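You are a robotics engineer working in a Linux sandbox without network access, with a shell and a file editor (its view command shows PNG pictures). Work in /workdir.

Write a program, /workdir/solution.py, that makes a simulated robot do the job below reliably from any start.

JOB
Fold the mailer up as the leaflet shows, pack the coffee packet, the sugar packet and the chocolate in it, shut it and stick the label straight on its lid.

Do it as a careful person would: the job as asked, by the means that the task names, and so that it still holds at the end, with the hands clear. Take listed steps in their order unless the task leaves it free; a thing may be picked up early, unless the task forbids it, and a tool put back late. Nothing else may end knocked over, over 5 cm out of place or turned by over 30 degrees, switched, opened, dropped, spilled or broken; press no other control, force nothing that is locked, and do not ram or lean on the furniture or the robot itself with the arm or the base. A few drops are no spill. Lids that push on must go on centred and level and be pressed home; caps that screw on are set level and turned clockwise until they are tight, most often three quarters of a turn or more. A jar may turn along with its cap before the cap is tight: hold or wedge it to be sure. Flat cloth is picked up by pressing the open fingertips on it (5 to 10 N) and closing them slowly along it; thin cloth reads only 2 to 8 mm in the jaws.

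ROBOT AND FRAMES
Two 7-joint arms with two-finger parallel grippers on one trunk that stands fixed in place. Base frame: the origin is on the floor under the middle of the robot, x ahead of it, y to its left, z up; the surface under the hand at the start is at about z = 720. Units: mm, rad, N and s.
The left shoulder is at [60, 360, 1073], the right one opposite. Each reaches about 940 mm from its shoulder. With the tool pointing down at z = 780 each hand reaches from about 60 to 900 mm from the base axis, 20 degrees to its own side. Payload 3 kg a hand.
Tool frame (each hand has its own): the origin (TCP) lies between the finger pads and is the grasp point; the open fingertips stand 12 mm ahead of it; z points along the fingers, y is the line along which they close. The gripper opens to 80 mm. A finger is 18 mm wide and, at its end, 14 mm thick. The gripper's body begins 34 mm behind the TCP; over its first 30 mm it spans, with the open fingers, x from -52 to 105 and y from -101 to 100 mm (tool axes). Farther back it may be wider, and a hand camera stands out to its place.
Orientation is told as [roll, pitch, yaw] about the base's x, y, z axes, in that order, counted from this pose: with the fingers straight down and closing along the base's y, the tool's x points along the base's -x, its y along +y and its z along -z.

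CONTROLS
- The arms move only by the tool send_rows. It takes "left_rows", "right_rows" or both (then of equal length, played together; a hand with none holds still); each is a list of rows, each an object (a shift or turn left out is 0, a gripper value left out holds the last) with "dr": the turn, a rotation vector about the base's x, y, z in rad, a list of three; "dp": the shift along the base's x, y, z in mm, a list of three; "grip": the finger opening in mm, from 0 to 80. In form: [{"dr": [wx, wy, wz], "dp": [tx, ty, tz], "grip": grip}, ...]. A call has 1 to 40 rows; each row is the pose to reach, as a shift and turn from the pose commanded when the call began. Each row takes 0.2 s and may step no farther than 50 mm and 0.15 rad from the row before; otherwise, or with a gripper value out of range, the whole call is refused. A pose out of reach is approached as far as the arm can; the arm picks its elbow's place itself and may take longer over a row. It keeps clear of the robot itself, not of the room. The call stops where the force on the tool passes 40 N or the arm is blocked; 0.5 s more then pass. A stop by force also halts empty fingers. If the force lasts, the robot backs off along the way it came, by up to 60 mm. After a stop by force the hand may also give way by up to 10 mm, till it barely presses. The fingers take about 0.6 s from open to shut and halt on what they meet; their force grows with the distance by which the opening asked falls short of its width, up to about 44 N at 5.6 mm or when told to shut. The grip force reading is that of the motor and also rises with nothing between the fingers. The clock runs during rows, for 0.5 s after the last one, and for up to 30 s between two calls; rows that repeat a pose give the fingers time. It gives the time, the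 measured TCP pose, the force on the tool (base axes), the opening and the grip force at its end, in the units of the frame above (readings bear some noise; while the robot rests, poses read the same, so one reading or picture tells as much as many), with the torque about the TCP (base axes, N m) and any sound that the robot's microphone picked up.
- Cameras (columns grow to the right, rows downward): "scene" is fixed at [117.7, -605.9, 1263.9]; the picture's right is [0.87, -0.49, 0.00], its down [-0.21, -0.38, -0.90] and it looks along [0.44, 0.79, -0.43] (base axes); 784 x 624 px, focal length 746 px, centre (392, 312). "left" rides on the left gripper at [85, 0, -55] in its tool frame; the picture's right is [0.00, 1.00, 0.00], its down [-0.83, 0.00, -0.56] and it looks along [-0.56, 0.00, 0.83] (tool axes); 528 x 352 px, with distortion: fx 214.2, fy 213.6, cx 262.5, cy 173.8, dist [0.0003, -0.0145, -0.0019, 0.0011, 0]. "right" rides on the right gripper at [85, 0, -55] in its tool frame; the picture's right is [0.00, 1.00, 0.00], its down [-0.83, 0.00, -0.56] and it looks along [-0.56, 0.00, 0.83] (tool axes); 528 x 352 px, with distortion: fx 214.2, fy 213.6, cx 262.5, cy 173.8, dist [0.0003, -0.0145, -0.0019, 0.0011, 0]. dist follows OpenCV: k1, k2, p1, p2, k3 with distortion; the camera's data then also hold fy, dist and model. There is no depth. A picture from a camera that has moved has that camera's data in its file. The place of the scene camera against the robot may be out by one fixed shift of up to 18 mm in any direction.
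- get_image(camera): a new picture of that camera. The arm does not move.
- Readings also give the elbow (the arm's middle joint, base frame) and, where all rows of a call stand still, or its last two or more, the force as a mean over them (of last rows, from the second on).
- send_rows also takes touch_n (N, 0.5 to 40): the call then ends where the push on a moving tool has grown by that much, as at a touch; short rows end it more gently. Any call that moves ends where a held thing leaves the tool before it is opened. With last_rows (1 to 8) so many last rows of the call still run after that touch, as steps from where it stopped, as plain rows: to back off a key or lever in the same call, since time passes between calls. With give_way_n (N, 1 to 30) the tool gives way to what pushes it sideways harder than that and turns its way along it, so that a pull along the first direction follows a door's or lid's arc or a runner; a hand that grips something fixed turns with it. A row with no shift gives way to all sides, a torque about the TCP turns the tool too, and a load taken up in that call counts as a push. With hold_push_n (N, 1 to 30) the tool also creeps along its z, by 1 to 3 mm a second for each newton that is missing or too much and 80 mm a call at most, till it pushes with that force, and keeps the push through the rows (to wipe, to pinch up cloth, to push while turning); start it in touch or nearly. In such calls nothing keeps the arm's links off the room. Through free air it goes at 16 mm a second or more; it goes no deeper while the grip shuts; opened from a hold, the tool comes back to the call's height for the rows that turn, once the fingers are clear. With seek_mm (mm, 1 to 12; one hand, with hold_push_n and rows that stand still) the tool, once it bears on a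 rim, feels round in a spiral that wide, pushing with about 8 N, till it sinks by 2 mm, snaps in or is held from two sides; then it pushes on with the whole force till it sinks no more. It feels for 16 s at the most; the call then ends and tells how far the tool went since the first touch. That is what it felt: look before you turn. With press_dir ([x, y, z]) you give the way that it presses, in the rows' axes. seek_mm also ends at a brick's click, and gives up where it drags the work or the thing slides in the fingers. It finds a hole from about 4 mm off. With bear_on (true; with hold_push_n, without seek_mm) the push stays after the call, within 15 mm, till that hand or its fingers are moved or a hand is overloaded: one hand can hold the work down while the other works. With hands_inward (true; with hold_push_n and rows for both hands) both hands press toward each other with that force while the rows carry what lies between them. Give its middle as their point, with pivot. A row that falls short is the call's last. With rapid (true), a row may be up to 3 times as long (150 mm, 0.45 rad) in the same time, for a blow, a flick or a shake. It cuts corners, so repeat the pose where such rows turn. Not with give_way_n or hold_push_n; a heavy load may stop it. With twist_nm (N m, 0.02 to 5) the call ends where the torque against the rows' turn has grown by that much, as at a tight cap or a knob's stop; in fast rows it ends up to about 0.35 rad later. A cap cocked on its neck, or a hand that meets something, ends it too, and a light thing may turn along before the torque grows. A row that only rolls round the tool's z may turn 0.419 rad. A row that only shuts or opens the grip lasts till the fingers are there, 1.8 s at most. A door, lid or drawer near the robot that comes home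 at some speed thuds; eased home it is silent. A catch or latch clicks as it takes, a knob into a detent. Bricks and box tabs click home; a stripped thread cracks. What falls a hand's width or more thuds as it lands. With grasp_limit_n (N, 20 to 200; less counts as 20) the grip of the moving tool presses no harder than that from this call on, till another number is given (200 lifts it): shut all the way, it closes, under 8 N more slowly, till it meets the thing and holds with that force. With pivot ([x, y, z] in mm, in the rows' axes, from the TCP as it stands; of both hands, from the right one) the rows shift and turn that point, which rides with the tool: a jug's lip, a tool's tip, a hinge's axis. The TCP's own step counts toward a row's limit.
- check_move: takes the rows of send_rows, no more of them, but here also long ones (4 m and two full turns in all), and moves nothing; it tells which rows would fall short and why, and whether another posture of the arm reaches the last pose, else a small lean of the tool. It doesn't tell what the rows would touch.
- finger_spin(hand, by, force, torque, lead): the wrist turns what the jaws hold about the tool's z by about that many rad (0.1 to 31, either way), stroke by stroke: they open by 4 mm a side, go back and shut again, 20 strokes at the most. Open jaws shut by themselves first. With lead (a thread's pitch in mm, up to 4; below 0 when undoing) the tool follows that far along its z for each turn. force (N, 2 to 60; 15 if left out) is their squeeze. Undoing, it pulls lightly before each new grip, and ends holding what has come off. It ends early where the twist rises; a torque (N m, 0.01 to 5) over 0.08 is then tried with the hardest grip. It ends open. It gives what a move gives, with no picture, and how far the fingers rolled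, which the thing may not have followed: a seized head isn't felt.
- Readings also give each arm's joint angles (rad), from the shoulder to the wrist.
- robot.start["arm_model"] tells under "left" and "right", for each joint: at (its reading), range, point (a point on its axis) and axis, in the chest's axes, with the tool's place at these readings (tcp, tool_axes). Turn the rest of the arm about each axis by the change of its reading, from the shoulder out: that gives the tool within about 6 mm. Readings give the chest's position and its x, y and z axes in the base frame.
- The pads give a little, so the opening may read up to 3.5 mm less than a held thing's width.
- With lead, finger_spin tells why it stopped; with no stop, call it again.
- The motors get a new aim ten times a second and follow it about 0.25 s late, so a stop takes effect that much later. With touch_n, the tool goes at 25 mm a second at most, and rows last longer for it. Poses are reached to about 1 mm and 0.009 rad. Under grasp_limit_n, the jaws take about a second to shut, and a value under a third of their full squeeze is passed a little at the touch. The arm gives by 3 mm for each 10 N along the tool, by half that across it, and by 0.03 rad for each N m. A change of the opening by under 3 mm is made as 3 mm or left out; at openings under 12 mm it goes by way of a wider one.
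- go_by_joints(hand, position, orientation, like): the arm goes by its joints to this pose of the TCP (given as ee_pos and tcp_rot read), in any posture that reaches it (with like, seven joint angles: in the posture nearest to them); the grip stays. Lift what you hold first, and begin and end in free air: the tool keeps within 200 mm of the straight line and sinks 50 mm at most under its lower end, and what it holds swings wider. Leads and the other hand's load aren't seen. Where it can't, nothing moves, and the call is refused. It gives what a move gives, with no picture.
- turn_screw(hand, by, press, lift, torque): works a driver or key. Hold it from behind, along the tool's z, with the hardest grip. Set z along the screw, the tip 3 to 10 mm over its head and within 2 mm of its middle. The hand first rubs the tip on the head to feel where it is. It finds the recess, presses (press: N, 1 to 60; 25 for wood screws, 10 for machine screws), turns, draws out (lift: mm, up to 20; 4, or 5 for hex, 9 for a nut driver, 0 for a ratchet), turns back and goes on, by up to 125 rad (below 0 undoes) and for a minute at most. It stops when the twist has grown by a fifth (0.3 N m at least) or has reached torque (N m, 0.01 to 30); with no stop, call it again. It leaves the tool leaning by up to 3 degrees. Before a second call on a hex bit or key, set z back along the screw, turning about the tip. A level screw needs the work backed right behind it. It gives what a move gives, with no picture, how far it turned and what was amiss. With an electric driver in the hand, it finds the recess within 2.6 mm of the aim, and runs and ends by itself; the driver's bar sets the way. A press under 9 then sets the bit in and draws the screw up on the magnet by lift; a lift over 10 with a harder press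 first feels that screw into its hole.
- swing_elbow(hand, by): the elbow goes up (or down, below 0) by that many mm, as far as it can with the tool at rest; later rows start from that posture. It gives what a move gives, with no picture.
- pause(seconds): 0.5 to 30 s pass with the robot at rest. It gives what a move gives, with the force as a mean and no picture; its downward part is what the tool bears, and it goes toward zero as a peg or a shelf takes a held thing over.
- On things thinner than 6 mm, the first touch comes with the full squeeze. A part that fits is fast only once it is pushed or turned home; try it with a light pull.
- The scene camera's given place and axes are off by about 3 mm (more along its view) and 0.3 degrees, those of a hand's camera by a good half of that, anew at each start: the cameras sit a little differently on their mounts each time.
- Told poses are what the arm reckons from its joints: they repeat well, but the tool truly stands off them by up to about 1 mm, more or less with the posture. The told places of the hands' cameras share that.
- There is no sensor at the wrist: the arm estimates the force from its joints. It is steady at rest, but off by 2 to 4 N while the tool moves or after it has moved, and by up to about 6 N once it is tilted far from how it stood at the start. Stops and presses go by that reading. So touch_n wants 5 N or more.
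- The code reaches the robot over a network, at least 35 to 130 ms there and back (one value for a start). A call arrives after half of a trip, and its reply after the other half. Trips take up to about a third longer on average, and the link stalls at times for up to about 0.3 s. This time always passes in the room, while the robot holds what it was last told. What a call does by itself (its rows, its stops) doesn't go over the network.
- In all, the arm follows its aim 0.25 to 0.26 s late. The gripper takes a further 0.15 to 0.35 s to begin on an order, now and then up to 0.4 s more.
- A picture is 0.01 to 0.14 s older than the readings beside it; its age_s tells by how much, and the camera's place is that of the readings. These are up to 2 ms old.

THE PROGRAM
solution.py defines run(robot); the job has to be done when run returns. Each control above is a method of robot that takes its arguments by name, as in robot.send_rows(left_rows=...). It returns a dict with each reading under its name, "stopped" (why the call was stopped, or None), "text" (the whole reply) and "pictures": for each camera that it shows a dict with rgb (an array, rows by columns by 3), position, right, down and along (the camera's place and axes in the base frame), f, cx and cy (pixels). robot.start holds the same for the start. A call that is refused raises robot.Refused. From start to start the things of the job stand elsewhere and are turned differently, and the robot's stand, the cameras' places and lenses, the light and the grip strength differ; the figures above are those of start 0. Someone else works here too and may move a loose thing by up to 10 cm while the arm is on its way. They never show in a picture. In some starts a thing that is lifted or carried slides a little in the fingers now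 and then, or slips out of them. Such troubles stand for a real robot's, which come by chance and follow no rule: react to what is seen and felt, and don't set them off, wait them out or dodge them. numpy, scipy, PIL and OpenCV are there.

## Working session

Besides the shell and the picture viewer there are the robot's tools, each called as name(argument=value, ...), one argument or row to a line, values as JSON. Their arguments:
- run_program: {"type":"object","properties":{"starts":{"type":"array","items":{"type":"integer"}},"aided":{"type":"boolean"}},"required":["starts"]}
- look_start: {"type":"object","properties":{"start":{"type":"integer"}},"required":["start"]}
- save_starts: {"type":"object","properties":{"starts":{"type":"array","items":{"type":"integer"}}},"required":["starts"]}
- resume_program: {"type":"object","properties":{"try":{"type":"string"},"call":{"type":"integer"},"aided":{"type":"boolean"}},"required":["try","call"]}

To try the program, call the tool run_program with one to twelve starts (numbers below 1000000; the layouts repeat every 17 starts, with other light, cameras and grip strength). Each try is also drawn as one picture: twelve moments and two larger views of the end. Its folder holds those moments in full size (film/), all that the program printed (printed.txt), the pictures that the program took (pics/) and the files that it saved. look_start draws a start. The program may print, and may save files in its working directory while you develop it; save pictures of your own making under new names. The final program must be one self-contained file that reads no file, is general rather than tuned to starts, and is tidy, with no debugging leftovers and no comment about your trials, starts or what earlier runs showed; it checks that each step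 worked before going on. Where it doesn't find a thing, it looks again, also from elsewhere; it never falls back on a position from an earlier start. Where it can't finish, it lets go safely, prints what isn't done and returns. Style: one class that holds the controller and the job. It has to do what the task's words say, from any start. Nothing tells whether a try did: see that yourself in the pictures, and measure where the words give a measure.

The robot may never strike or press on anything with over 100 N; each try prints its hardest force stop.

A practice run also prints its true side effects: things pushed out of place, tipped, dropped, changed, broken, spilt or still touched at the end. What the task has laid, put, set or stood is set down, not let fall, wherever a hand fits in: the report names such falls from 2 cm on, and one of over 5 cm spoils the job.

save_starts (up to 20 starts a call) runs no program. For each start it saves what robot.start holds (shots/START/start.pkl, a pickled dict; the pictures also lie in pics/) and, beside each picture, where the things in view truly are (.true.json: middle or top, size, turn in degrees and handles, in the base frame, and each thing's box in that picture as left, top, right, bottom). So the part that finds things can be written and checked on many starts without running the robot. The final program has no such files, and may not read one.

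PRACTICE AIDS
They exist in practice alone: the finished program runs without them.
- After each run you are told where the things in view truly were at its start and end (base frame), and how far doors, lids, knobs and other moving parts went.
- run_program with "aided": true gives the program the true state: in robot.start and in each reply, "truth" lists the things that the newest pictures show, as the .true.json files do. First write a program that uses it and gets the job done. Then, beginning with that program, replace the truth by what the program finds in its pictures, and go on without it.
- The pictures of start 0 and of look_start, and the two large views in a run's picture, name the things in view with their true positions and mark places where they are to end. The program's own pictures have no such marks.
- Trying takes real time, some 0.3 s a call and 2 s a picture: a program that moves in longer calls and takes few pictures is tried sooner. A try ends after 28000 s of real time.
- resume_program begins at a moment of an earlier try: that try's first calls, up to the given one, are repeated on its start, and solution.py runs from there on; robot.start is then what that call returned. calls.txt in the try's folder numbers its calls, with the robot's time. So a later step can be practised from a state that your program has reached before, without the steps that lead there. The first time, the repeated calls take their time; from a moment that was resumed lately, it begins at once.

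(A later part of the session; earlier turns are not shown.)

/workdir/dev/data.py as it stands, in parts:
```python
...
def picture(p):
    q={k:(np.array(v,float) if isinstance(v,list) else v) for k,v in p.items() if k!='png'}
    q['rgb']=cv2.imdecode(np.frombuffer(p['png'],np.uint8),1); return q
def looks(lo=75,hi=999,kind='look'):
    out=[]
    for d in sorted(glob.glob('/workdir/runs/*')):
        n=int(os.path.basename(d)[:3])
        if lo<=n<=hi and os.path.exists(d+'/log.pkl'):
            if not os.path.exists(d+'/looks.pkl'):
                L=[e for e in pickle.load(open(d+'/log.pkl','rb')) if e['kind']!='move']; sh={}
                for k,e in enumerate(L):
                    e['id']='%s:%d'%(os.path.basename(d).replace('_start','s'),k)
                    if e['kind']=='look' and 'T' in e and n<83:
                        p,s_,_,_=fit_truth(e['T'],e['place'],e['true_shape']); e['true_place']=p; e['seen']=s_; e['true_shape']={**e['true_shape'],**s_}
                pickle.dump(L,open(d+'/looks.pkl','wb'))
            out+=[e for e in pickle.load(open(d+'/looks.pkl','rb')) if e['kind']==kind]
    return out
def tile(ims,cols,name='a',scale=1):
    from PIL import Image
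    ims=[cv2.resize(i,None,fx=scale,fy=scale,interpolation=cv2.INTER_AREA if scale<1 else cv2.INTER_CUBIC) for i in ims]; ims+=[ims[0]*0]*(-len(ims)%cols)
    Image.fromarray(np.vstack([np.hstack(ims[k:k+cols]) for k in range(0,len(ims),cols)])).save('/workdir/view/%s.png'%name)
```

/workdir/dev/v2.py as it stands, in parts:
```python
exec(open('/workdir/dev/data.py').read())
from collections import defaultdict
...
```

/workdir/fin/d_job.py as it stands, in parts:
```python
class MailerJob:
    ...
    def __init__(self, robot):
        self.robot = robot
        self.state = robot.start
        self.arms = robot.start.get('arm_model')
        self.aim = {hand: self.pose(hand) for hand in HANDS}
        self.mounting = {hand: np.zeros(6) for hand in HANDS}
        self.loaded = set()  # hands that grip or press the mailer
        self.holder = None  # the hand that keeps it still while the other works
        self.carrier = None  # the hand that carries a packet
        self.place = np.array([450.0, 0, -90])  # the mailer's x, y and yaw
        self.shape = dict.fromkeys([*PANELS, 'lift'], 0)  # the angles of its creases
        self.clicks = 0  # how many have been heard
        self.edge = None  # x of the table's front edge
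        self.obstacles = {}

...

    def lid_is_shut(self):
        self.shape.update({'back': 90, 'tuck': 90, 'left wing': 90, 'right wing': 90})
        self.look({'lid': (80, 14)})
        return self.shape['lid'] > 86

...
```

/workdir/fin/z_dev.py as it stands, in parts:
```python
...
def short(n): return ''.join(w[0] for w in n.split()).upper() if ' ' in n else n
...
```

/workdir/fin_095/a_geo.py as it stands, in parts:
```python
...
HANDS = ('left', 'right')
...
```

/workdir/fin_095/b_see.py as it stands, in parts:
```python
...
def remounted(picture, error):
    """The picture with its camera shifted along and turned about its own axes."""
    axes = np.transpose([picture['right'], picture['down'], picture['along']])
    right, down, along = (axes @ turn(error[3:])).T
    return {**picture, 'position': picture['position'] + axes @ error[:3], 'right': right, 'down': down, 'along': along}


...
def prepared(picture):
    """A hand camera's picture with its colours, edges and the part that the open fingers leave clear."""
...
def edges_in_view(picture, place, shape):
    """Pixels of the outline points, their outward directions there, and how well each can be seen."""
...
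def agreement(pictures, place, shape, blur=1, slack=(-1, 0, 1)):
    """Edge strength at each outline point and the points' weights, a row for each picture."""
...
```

```bash
cd /workdir; export OMP_NUM_THREADS=1 OPENBLAS_NUM_THREADS=1; cat > dev/v3.py <<'E'
exec(open('/workdir/dev/data.py').read())
ims=[]
for e in looks(86,95):
    if e['name']=='lid_is_shut':
        pics=[remounted(prepared(picture(e['pics'][h])),e['mounting'][h]) for h in HANDS]
        sh={**e['got'][1]}; pl=e['true_place']
        sc=[]
        for l in range(78,95,2):
            st,w=agreement(pics,pl,{**sh,'lid':l}); sc.append(round(float(np.sum((st-0.3)*w))))
        print(e['id'],(e['got'][0]-pl).round(1),round(sh['lid'],1),e['true_shape']['lid'],{short(k):round(v) for k,v in e['seen'].items()},sc)
        if e['id'].startswith('095s3') and not ims:
            for p in pics:
                px,ac,w=edges_in_view(p,pl,{**sh,'lid':91}); im=cv2.resize(p['rgb'],None,fx=5,fy=5,interpolation=cv2.INTER_CUBIC); raw=im.copy()
                for q,ww in zip(px,w):
                    if ww>0.1: cv2.circle(im,tuple(((q+.5)*5).astype(int)),2,(0,255,0),-1)
                c=(px[w>0.1].mean(0)*5).astype(int); ims+=[i[c[1]-300:c[1]+300,c[0]-350:c[0]+350] for i in (raw,im)]
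tile(ims,2)
E
python dev/v3.py
```

```text
088s7:37 [-1.6  0.4 -0.2] 87.3 90.9 {'front': 89, 'back': 91, 'lid': 91, 'LBE': 90, 'LW': 89, 'LOW': 90, 'LWT': 80, 'LIW': 99, 'RW': 89, 'ROW': 90, 'RWT': 78, 'RIW': 102, 'base': 0, 'lift': 0} [120, 129, 151, 176, 197, 204, 201, 192, 191]
088s7:43 [-1.3  0.5 -0. ] 89.0 91.3 {'front': 89, 'back': 91, 'lid': 91, 'LW': 89, 'LOW': 90, 'LWT': 80, 'LIW': 99, 'RW': 89, 'ROW': 90, 'RWT': 78, 'RIW': 102, 'base': 0, 'lift': 0} [124, 132, 145, 167, 186, 196, 198, 187, 184]
089s10:42 [-1.2  1.5 -0.3] 92.3 90.9 {'front': 89, 'back': 91, 'lid': 91, 'tuck': 89, 'LW': 89, 'LOW': 90, 'LWT': 81, 'LIW': 98, 'RW': 89, 'ROW': 90, 'RWT': 80, 'RIW': 99, 'base': 0, 'lift': 0} [122, 128, 136, 157, 173, 177, 173, 172, 170]
089s10:48 [-0.7  1.1 -0.3] 94.1 91.5 {'front': 89, 'back': 90, 'lid': 92, 'tuck': 88, 'LW': 89, 'LOW': 90, 'LWT': 81, 'LIW': 98, 'RW': 89, 'ROW': 90, 'RWT': 80, 'RIW': 99, 'base': 0, 'lift': 0} [115, 120, 128, 149, 165, 171, 173, 173, 173]
095s14:45 [-3.1  0.5 -0.2] 86.2 90.9 {'front': 89, 'back': 91, 'lid': 91, 'tuck': 89, 'LW': 89, 'LOW': 90, 'LWT': 93, 'LIW': 86, 'RW': 89, 'ROW': 90, 'RWT': 80, 'RIW': 99, 'base': 0, 'lift': 0} [156, 171, 188, 219, 236, 233, 224, 224, 223]
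095s14:51 [-3.1  0.5 -0.2] 86.5 91.3 {'front': 89, 'back': 91, 'lid': 91, 'LW': 89, 'LOW': 90, 'LWT': 93, 'LIW': 86, 'RW': 89, 'ROW': 90, 'RWT': 80, 'RIW': 99, 'base': 0, 'lift': 0} [152, 166, 190, 211, 230, 231, 227, 225, 225]
095s15:50 [-2.2  0.6 -0.1] 85.6 91.0 {'front': 89, 'back': 91, 'lid': 91, 'tuck': 89, 'LBE': 90, 'LW': 89, 'LOW': 90, 'LWT': 80, 'LIW': 99, 'RFE': 90, 'RW': 89, 'ROW': 90, 'RWT': 80, 'RIW': 99, 'base': 0, 'lift': 0} [148, 162, 194, 219, 243, 241, 228, 224, 220]
095s15:51 [-1.8  0.2 -0.3] 85.6 91.0 {'front': 89, 'back': 91, 'lid': 91, 'tuck': 89, 'LOW': 90, 'LWT': 80, 'LIW': 99, 'RFE': 90, 'RW': 89, 'ROW': 90, 'RWT': 80, 'RIW': 99, 'base': 0, 'lift': 0} [160, 171, 198, 219, 241, 239, 224, 222, 218]
095s15:52 [-2.1  0.5 -0.2] 85.6 91.0 {'front': 89, 'back': 91, 'lid': 91, 'tuck': 89, 'LW': 89, 'LOW': 90, 'LWT': 80, 'LIW': 99, 'RFE': 90, 'RW': 89, 'ROW': 90, 'RWT': 80, 'RIW': 99, 'base': 0, 'lift': 0} [162, 172, 197, 221, 240, 240, 226, 225, 222]
095s3:42 [-2.4  0.9 -0.1] 85.8 90.9 {'front': 89, 'back': 91, 'lid': 91, 'tuck': 89, 'LW': 89, 'LOW': 90, 'LWT': 81, 'LIW': 99, 'RW': 89, 'ROW': 90, 'RWT': 79, 'RIW': 100, 'base': 0, 'lift': 0} [135, 146, 161, 193, 212, 204, 180, 179, 177]
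095s3:43 [-2.5  1.1 -0.2] 85.4 90.9 {'front': 89, 'back': 91, 'lid': 91, 'LW': 89, 'LOW': 90, 'LWT': 81, 'LIW': 99, 'RW': 89, 'ROW': 90, 'RWT': 79, 'RIW': 100, 'base': 0, 'lift': 0} [135, 146, 170, 192, 210, 203, 185, 184, 183]
095s3:44 [-2.5  0.9 -0.2] 85.7 90.9 {'front': 89, 'back': 91, 'lid': 91, 'LW': 89, 'LOW': 90, 'LWT': 81, 'LIW': 99, 'RW': 89, 'ROW': 90, 'RWT': 79, 'RIW': 100, 'base': 0, 'lift': 0} [140, 151, 175, 196, 215, 209, 187, 185, 182]
095s5:42 [-2.5  0.9  0.1] 86.5 90.9 {'front': 89, 'back': 91, 'lid': 91, 'tuck': 89, 'LW': 89, 'LOW': 90, 'LWT': 80, 'LIW': 99, 'RW': 89, 'ROW': 90, 'RWT': 80, 'RIW': 99, 'base': 0, 'lift': 0} [138, 148, 174, 192, 206, 206, 206, 203, 200]
095s5:48 [-2.   0.8  0.2] 86.3 91.2 {'front': 89, 'back': 91, 'lid': 91, 'tuck': 88, 'LW': 89, 'LOW': 90, 'LWT': 80, 'LIW': 99, 'RW': 89, 'ROW': 90, 'RWT': 80, 'RIW': 99, 'base': 0, 'lift': 0} [142, 160, 174, 196, 213, 212, 210, 206, 204]
```

View /workdir/view/a.png

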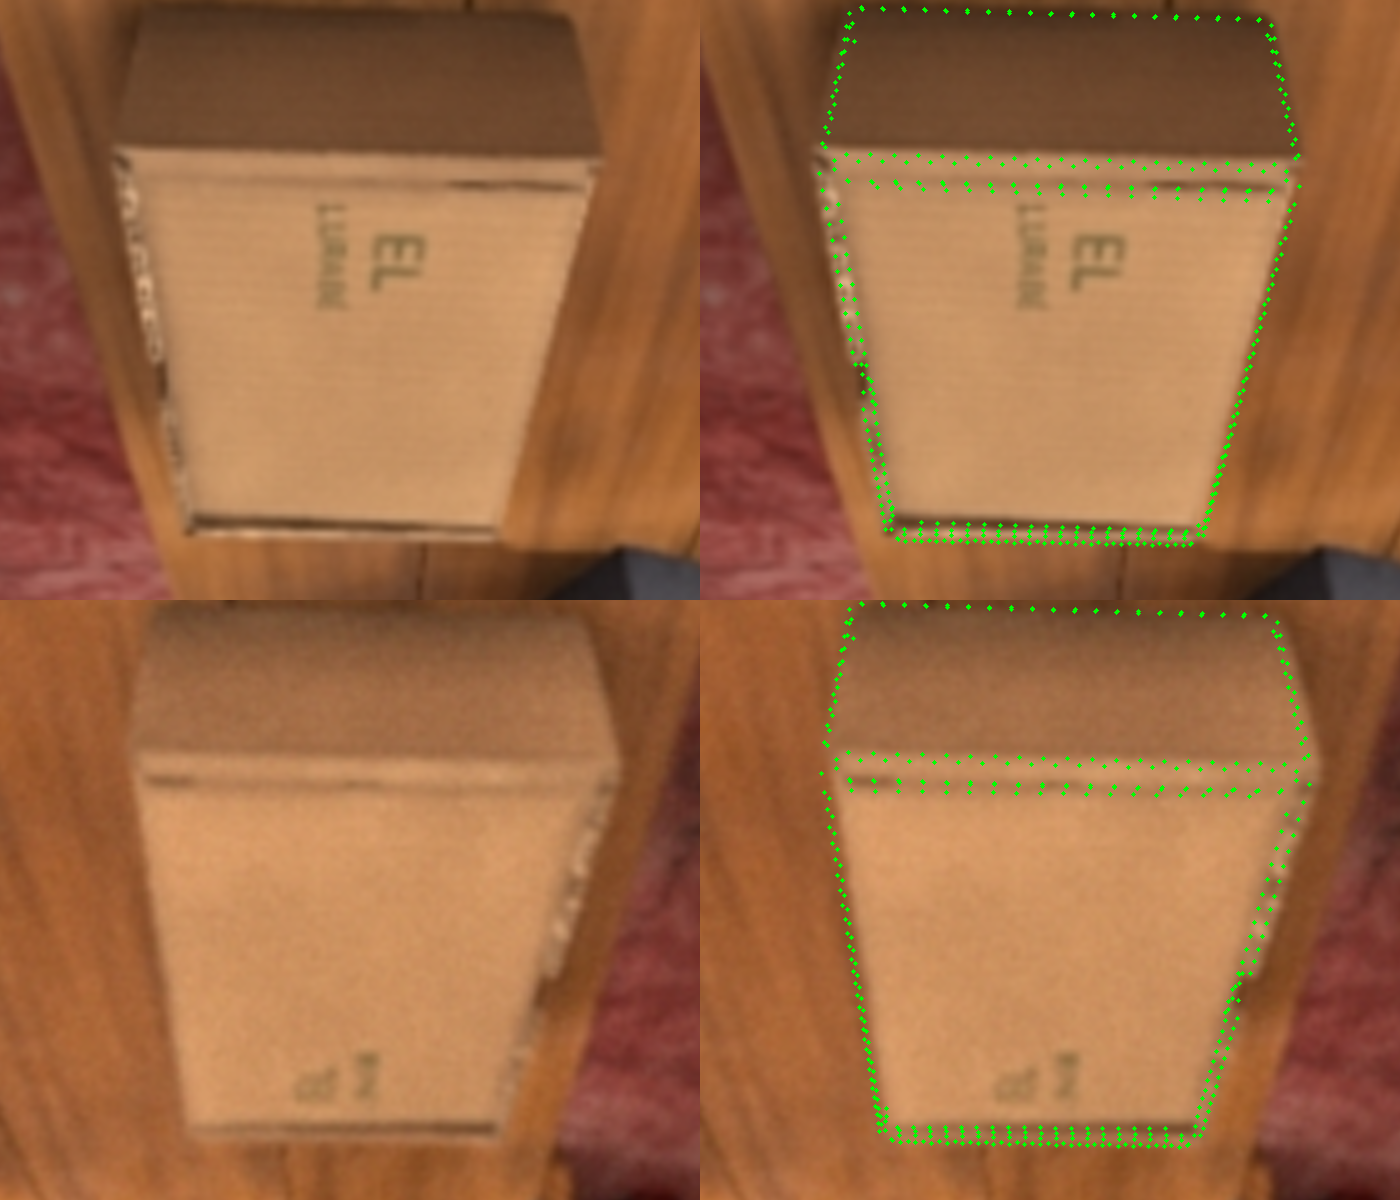

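```bash
cd /workdir/fin; wc -l *.py; cat a_geo.py
```

```text
  319 a_geo.py
  264 b_see.py
   94 c_ctl.py
  814 d_job.py
   58 fake.py
   17 mk.py
  135 z_dev.py
 1701 total
"""Fold a roll-end mailer, pack three packets in it, shut it and label its lid.

Units are mm, N and degrees. The mailer frame lies on the table under the middle of the
mailer's base, with X to its right and Y toward its lid. A tool pose is (position, axes,
opening). Poses at the mailer are written for its right side; the left hand mirrors them.
"""
import re

import cv2
import numpy as np
from scipy.optimize import minimize
from scipy.spatial.transform import Rotation

TABLE = 720.0
HANDS = ('left', 'right')
OTHER = {'left': 'right', 'right': 'left'}
SIDE = {'left': -1, 'right': 1}
X, Y, Z = np.eye(3)
DOWN = np.diag([-1.0, 1.0, -1.0])
ROOM = 20  # wanted between the work and other things
TIP = 12.2  # from the TCP to the fingertips
FINGER_CORNER = np.array([9, -14, TIP])  # a corner of the shut fingers, in tool axes
WRIST = 207  # from the TCP back to the wrist
SHOULDERS = {'left': (60, 360, 1073), 'right': (60, -360, 1073)}
CRAMPED = 310  # a wrist comes no nearer to its shoulder
HAND_PARTS = (((-32, 32), (-102, 102), (-100, -34)),  # body
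              ((-55, -32), (-20, 20), (-82, -46)),  # plug
              ((75, 116), (-17, 17), (-82, -48)),  # camera
              ((-44, 44), (-44, 44), (-160, -100)),  # flange
              ((-54, 54), (-54, 54), (-265, -160)))  # wrist


# ---------------------------------------------------------------- geometry

def unit(vector):
    return np.asarray(vector, float) / np.linalg.norm(vector)


def sin(degrees):
    return np.sin(np.radians(degrees))


def cos(degrees):
    return np.cos(np.radians(degrees))


def turn(rotation_vector):
    return Rotation.from_rotvec(np.radians(rotation_vector)).as_matrix()


def wrapped(degrees, period=360):
    return (degrees + period / 2) % period - period / 2


def blend(table, key):
    """Interpolate the other columns of a table at a value of its first."""
    keys, *columns = np.array(table, float).T
    return [np.interp(key, keys, column) for column in columns]


def on_table(place):
    """Axes and origin of the frame that lies at (x, y, yaw) on the table."""
    return turn(place[2] * Z), np.array([place[0], place[1], TABLE])


def placed(points, frame):
    return np.asarray(points, float) @ frame[0].T + frame[1]


def along_outline(polygon, spacing):
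    """Points spread along a counter-clockwise polygon, and the outward normals at them."""
    points, normals = [], []
    for a, b in zip(polygon, np.roll(polygon, -1, 0)):
        count = max(1, round(np.linalg.norm(b - a) / spacing))
        points += [(*a + (b - a) * (k + 0.5) / count, 0) for k in range(count)]
        normals += [np.cross(unit([*b - a, 0]), Z)] * count
    return np.array(points), np.array(normals)


def box_points(spans, spacing=25):
    axes = [np.linspace(low, high, int((high - low) / spacing) + 2) for low, high in spans]
    return np.stack(np.meshgrid(*axes), -1).reshape(-1, len(spans))


def hand_boxes(opening):
    finger = (opening / 2, opening / 2 + 14)
    return HAND_PARTS + tuple(((-9, 9), span, (-34, TIP)) for span in (finger, (-finger[1], -finger[0])))


def hand_points(pose, spacing=25):
    points = np.vstack([box_points(box, spacing) for box in hand_boxes(pose[2])])
    return points @ pose[1].T + pose[0]


# ---------------------------------------------------------------- the mailer

def blank_panels():
    """name -> (parent, point on the crease, direction away from the crease, flat outline)."""
    middle = [('base', None, (0, 69), (0, -1), [(108.3, -69), (108.3, 69)]),
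              ('front', 'base', (0, -69), (0, -1), [(6, -133), (10, -141.5), (105, -141.5), (105, -69)]),
              ('back', 'base', (0, 69), (0, 1), [(105, 69), (105, 142)]),
              ('lid', 'back', (0, 142), (0, 1), [(96.7, 142), (96.7, 276.6)]),
              ('tuck', 'lid', (0, 276.6), (0, 1), [(91.5, 276.6), (91.5, 328), (78, 342)])]
    sides = [('front ear', 'front', [(105, -139), (145, -137), (169, -124), (169, -72), (105, -72)]),
             ('back ear', 'back', [(105, 72), (169, 72), (169, 124), (145, 137), (105, 139)]),
             ('wing', 'lid', [(96.7, 145), (120, 152), (140, 171), (159, 200), (159, 246), (96.7, 269)]),
             ('outer wall', 'base', [(108.3, -69), (181.2, -69), (181.2, 69), (108.3, 69)]),
             ('wall top', 'outer wall', [(181.2, -65.5), (188.1, -65.5), (188.1, 65.5), (181.2, 65.5)]),
             ('inner wall', 'wall top', [(188.1, -65.5), (259, -63), (259, 63), (188.1, 65.5)])]
    panels = {name: (parent, (*crease, 0), (*away, 0), np.array(half + [(-x, y) for x, y in half[::-1]]))
              for name, parent, crease, away, half in middle}
    for hand, side in SIDE.items():
        for name, parent, outline in sides:
            panels[f'{hand} {name}'] = (parent if parent in panels else f'{hand} {parent}',
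                                        (side * outline[0][0], 0, 0), (side, 0, 0),
                                        np.array(outline)[::side] * (side, 1))
    return panels


PANELS = blank_panels()


def panel_frames(shape):
    """name -> frame that takes a panel from the flat blank into the mailer frame.

    A shape gives the angles of the creases; that of the base is its tilt about the back crease,
    and 'lift' is how far that crease is off the table."""
    frames = {None: (np.eye(3), (1.5 + shape.get('lift', 0)) * Z)}
    for name, (parent, crease, away, _) in PANELS.items():
        fold = turn(np.cross(away, Z) * shape.get(name, 0))
        frames[name] = frames[parent][0] @ fold, placed(crease - fold @ crease, frames[parent])
    del frames[None]
    return frames


def spot(shape, panel, point):
    return placed(point, panel_frames(shape)[panel])


def outline_points(shape, spacing=20):
    return np.vstack([placed(along_outline(PANELS[name][3], spacing)[0], frame)
                      for name, frame in panel_frames(shape).items()])


# ---------------------------------------------------------------- tool poses

def pointing(fingers, camera):
    """Tool axes with the fingers along one direction and the camera toward another."""
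    z = unit(fingers)
    x = unit(camera - z * np.dot(camera, z))
    return np.c_[x, np.cross(z, x), z]


def leaning(right=0, back=0, camera=0):
    """Tool axes with the wrist leaning toward X and Y, and the camera at an angle from X."""
    return turn((-back, right, 0)) @ turn(camera * Z) @ pointing(-Z, X)


def upright(x, y, z, camera=0, opening=80):
    return np.array([x, y, z], float), leaning(camera=camera), opening


def shifted(pose, *offset):
    return pose[0] + offset, pose[1], pose[2]


def backed(pose, distance):
    return shifted(pose, *-distance * pose[1][:, 2])


def opened(pose, opening):
    return pose[0], pose[1], opening


def mirrored(pose, hand):
    side = SIDE[hand]
    return pose[0] * (side, 1, 1), pose[1] * [[side], [1], [1]] * (1, side, 1), pose[2]


def sweep(pose_at, start, end, step=9):
    return [pose_at(value) for value in np.linspace(start, end, int(abs(end - start) / step) + 2)]


def touching(shape, panel, point, axes, opening=0):
    """The pose whose leading fingertip corner lies on the outer face of a panel."""
    frame = panel_frames(shape)[panel]
    reach = opening / 2 + 14
    corners = np.array([(x, y, TIP) for x in (-9, 9) for y in (-reach, reach)]) @ axes.T
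    lead = corners @ frame[0][:, 2]
    weights = np.exp((lead - lead.max()) / 2)
    return placed((*point, -1.5), frame) - weights @ corners / weights.sum(), axes, opening


def under_wing(back, contact=None):
    """Shut fingers under the wing, lifting lid and back wall to an angle; `contact` is their point on the wing."""
    pitch, skew, lag, x, y, lid = blend([(22, 9, 10, 20, 121, 222, 8), (40, 2, 8, 24, 121, 222, 11), (50, -2, 8, 22, 121, 222, 10),
                                         (65, -20, 10, 14, 113, 222, 7), (80, -32, 4, 3, 107, 211, 5),
                                         (140, -35, 0, 0, 107, 181, 8)], back)
    x, y = (x, y) if contact is None else contact
    frames = panel_frames({'back': back, 'lid': lid, 'right wing': 0.6 * (x - 94)})
    axes = frames['lid'][0] @ turn(skew * Z) @ pointing((-cos(pitch), 0, -sin(pitch)), Z) @ turn(lag * Z)
    return placed((x, y, -1.5), frames['right wing']) - axes @ FINGER_CORNER, axes, 0


def behind_back_wall(back):
    return touching({'back': back}, 'back', (20, 124), leaning(0, 18, 90), 60)


def before_lid(angle):
    """Shut fingers on the lid's inner face, pushing it over backward."""
    return upright(20, 69 + 250 * cos(angle) - 15.5 * sin(angle), 13.5 + 250 * sin(angle) + 2 * cos(angle), 0, 0)


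def on_front_wall(tilt=0, wall=90, lift=0, opening=0):
    """Jaws on the top of the front wall."""
    frame = panel_frames({'base': tilt, 'front': wall, 'lift': lift})['front']
    return placed((75, -123, 0), frame), turn((90 - wall - tilt) * X) @ leaning(10), opening


def on_side_wall(opening=0):
    return np.array([104.7, -42, 60]), leaning(0, -18, -90), opening


def on_wing(back, wing, opening=5):
    frame = panel_frames({'back': back, 'right wing': wing})['right wing']
    return placed((140, 230, 0), frame), frame[0] @ pointing((-sin(28), -cos(28), 0), X), opening


def behind_back_ear(ear, back):
    *lean, height, wall = blend([(-22, 35, -8, -10, 49, back), (30, 27, -9, -40, 48, 88), (90, 20, -14, -85, 50, 82),
                                 (125, 20.7, -16.7, -104, 48.7, 70), (142, 21, -18, -113, 48, 70)], ear)
    return touching({'back': wall, 'right back ear': ear}, 'right back ear', (157, 69 + height), leaning(*lean))


def behind_front_ear(ear):
    *lean, height = blend([(-14, 5, 0, -85, 43), (70, 3, 0, -95, 46), (145, 10, 0, -100, 48)], ear)
    return touching({'front': 90, 'right front ear': ear}, 'right front ear', (155, -69 - height), leaning(*lean))


def behind_wing(wing):
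    *lean, height = blend([(-66, 14, 14, 20, 88), (-20, 18, 12, 0, 85), (40, 20, -6, -40, 85),
                           (90, 12, -16, -85, 85), (155, 0, -24, -90, 85)], wing)
    return touching({'back': 89, 'right wing': wing}, 'right wing', (148.7, 142 + height), leaning(*lean))


def from_side(x, z, pitch, opening, across, y=-25):
    """Fingers pointing inward and down, with the tip's point `across` outward of their middle on (x, z)."""
    axes = pointing((-cos(pitch), 0, -sin(pitch)), -Y)
    return np.array([x, y, z]) - TIP * axes[:, 2] - across * np.array([sin(pitch), 0, -cos(pitch)]), axes, opening


def under_flap(angle):
    """Shut fingers under the side flap, lifting it to an angle."""
    radius, depth, pitch = blend([(20, 134, 15, 58), (40, 130, 6, 50), (50, 128, 1.5, 50), (90, 122, 1.5, 50)], angle)
    return from_side(108.3 + radius * cos(angle) + depth * sin(angle),
                     1.5 + radius * sin(angle) - depth * cos(angle), pitch, 0, -14, -30)


def beside_flap(lift):
    """Shut fingers under the end of the flat side flap while the base is tilted back."""
    return from_side(248, 31 + lift, 58, 0, -14, -30)


def over_side_wall(angle):
    """One finger rolls the inner wall over the top while the other opens to stay outside."""
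    opening = np.interp(angle, (10, 55), (0, 54))
    return from_side(105 - 42 * sin(angle) + 4 * cos(angle), 76 + 42 * cos(angle) + 3 * sin(angle),
                     50, opening, -opening / 2)


def astride_side_wall(x, z, pitch, gap, opening=None):
    """Jaws `gap` apart astride the rolled wall, the outer fingertip on (x, z)."""
    return opened(from_side(x, z, pitch, gap, gap / 2), gap if opening is None else opening)


def behind_tuck(back):
    """Shut fingers behind the top of the upright lid."""
    return upright(*spot({'back': back}, 'tuck', (50, 342, 0)) + (0, 9, -4), -90, 0)


def on_tuck(tuck, lid, opening=0):
    frame = panel_frames({'back': 90, 'lid': lid, 'tuck': tuck})['tuck']
    return placed((56, 320.6, 0), frame) + Z, frame[0] @ pointing(-Y, X), opening


def astride_tuck(lid, tuck, radius, slant, slack=0):
    """Jaws astride the tuck's crease: one fingertip on the tuck, the other on the lid."""
    contact = radius * np.array([0, cos(tuck), sin(tuck)]) + 1.5 * np.array([0, sin(tuck), -cos(tuck)])
    fingers, across = -np.array([0, cos(slant), sin(slant)]), np.array([0, sin(slant), -cos(slant)])
    opening = (contact[2] + 1.5) / cos(slant) + slack
    frame = panel_frames({'back': 90, 'lid': lid})['lid']
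    position = contact + across * opening / 2 - TIP * fingers + 276.6 * Y
    return placed(position, frame), frame[0] @ pointing(fingers, X), opening


def on_lid(lid, lean=0, opening=80):
    """The rear finger presses on the lid."""
    axes = leaning(0, -lean)
    point = spot({'back': 90, 'lid': lid}, 'lid', (0, 246, -1.5))
    return point - axes @ (0, -opening / 2, TIP), axes, opening


def holding_label(angle, radius=97, up=0):
    """Jaws on the label's near end, which they swing down about its far end on the lid."""
    tip = np.array([LABEL_OFFSET, 61 - radius * cos(angle), LID + 2 + radius * sin(angle) + up])
    return tip - TIP * LABEL_AXES[:, 2], LABEL_AXES, 0


VIEW = np.array([215.0, -10, 290]), leaning(18), 80
ROCKING = upright(0, -138, 15, -90)  # fingertips on the rim of the flat front wall
ON_BASE = np.array([0, -20, 12.0]), leaning(0, -19, -90), 80  # fingertips pressed on the base, clear of the rising lid
SURVEY = {'left': (np.array([500.0, 370, 1020]), DOWN, 80), 'right': (np.array([480.0, -320, 1020]), DOWN, 80)}
BOARD, FEEDER, LID = 8, 75, 74  # their heights
PACKETS = {'coffee packet': (56, -15), 'sugar packet': (-58, 15), 'chocolate': (-2, 0)}  # X in the box, lean of the hand
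SIZES = {'coffee packet': (110, 52, 20), 'sugar packet': (90, 48, 18), 'chocolate': (100, 45, 17), 'label': (76, 114, 0)}
LABEL_OFFSET = 19  # to the right of the lid's middle, as the leaflet shows
LABEL_AXES = pointing((0, cos(38), -sin(38)), X)
UPRIGHT = {'base': 0, 'lift': 0, 'front': 90}  # the mailer as a hand holds it by its front wall
EAR_ANGLE = 72  # an ear that stands in this far fits under the side wall
```

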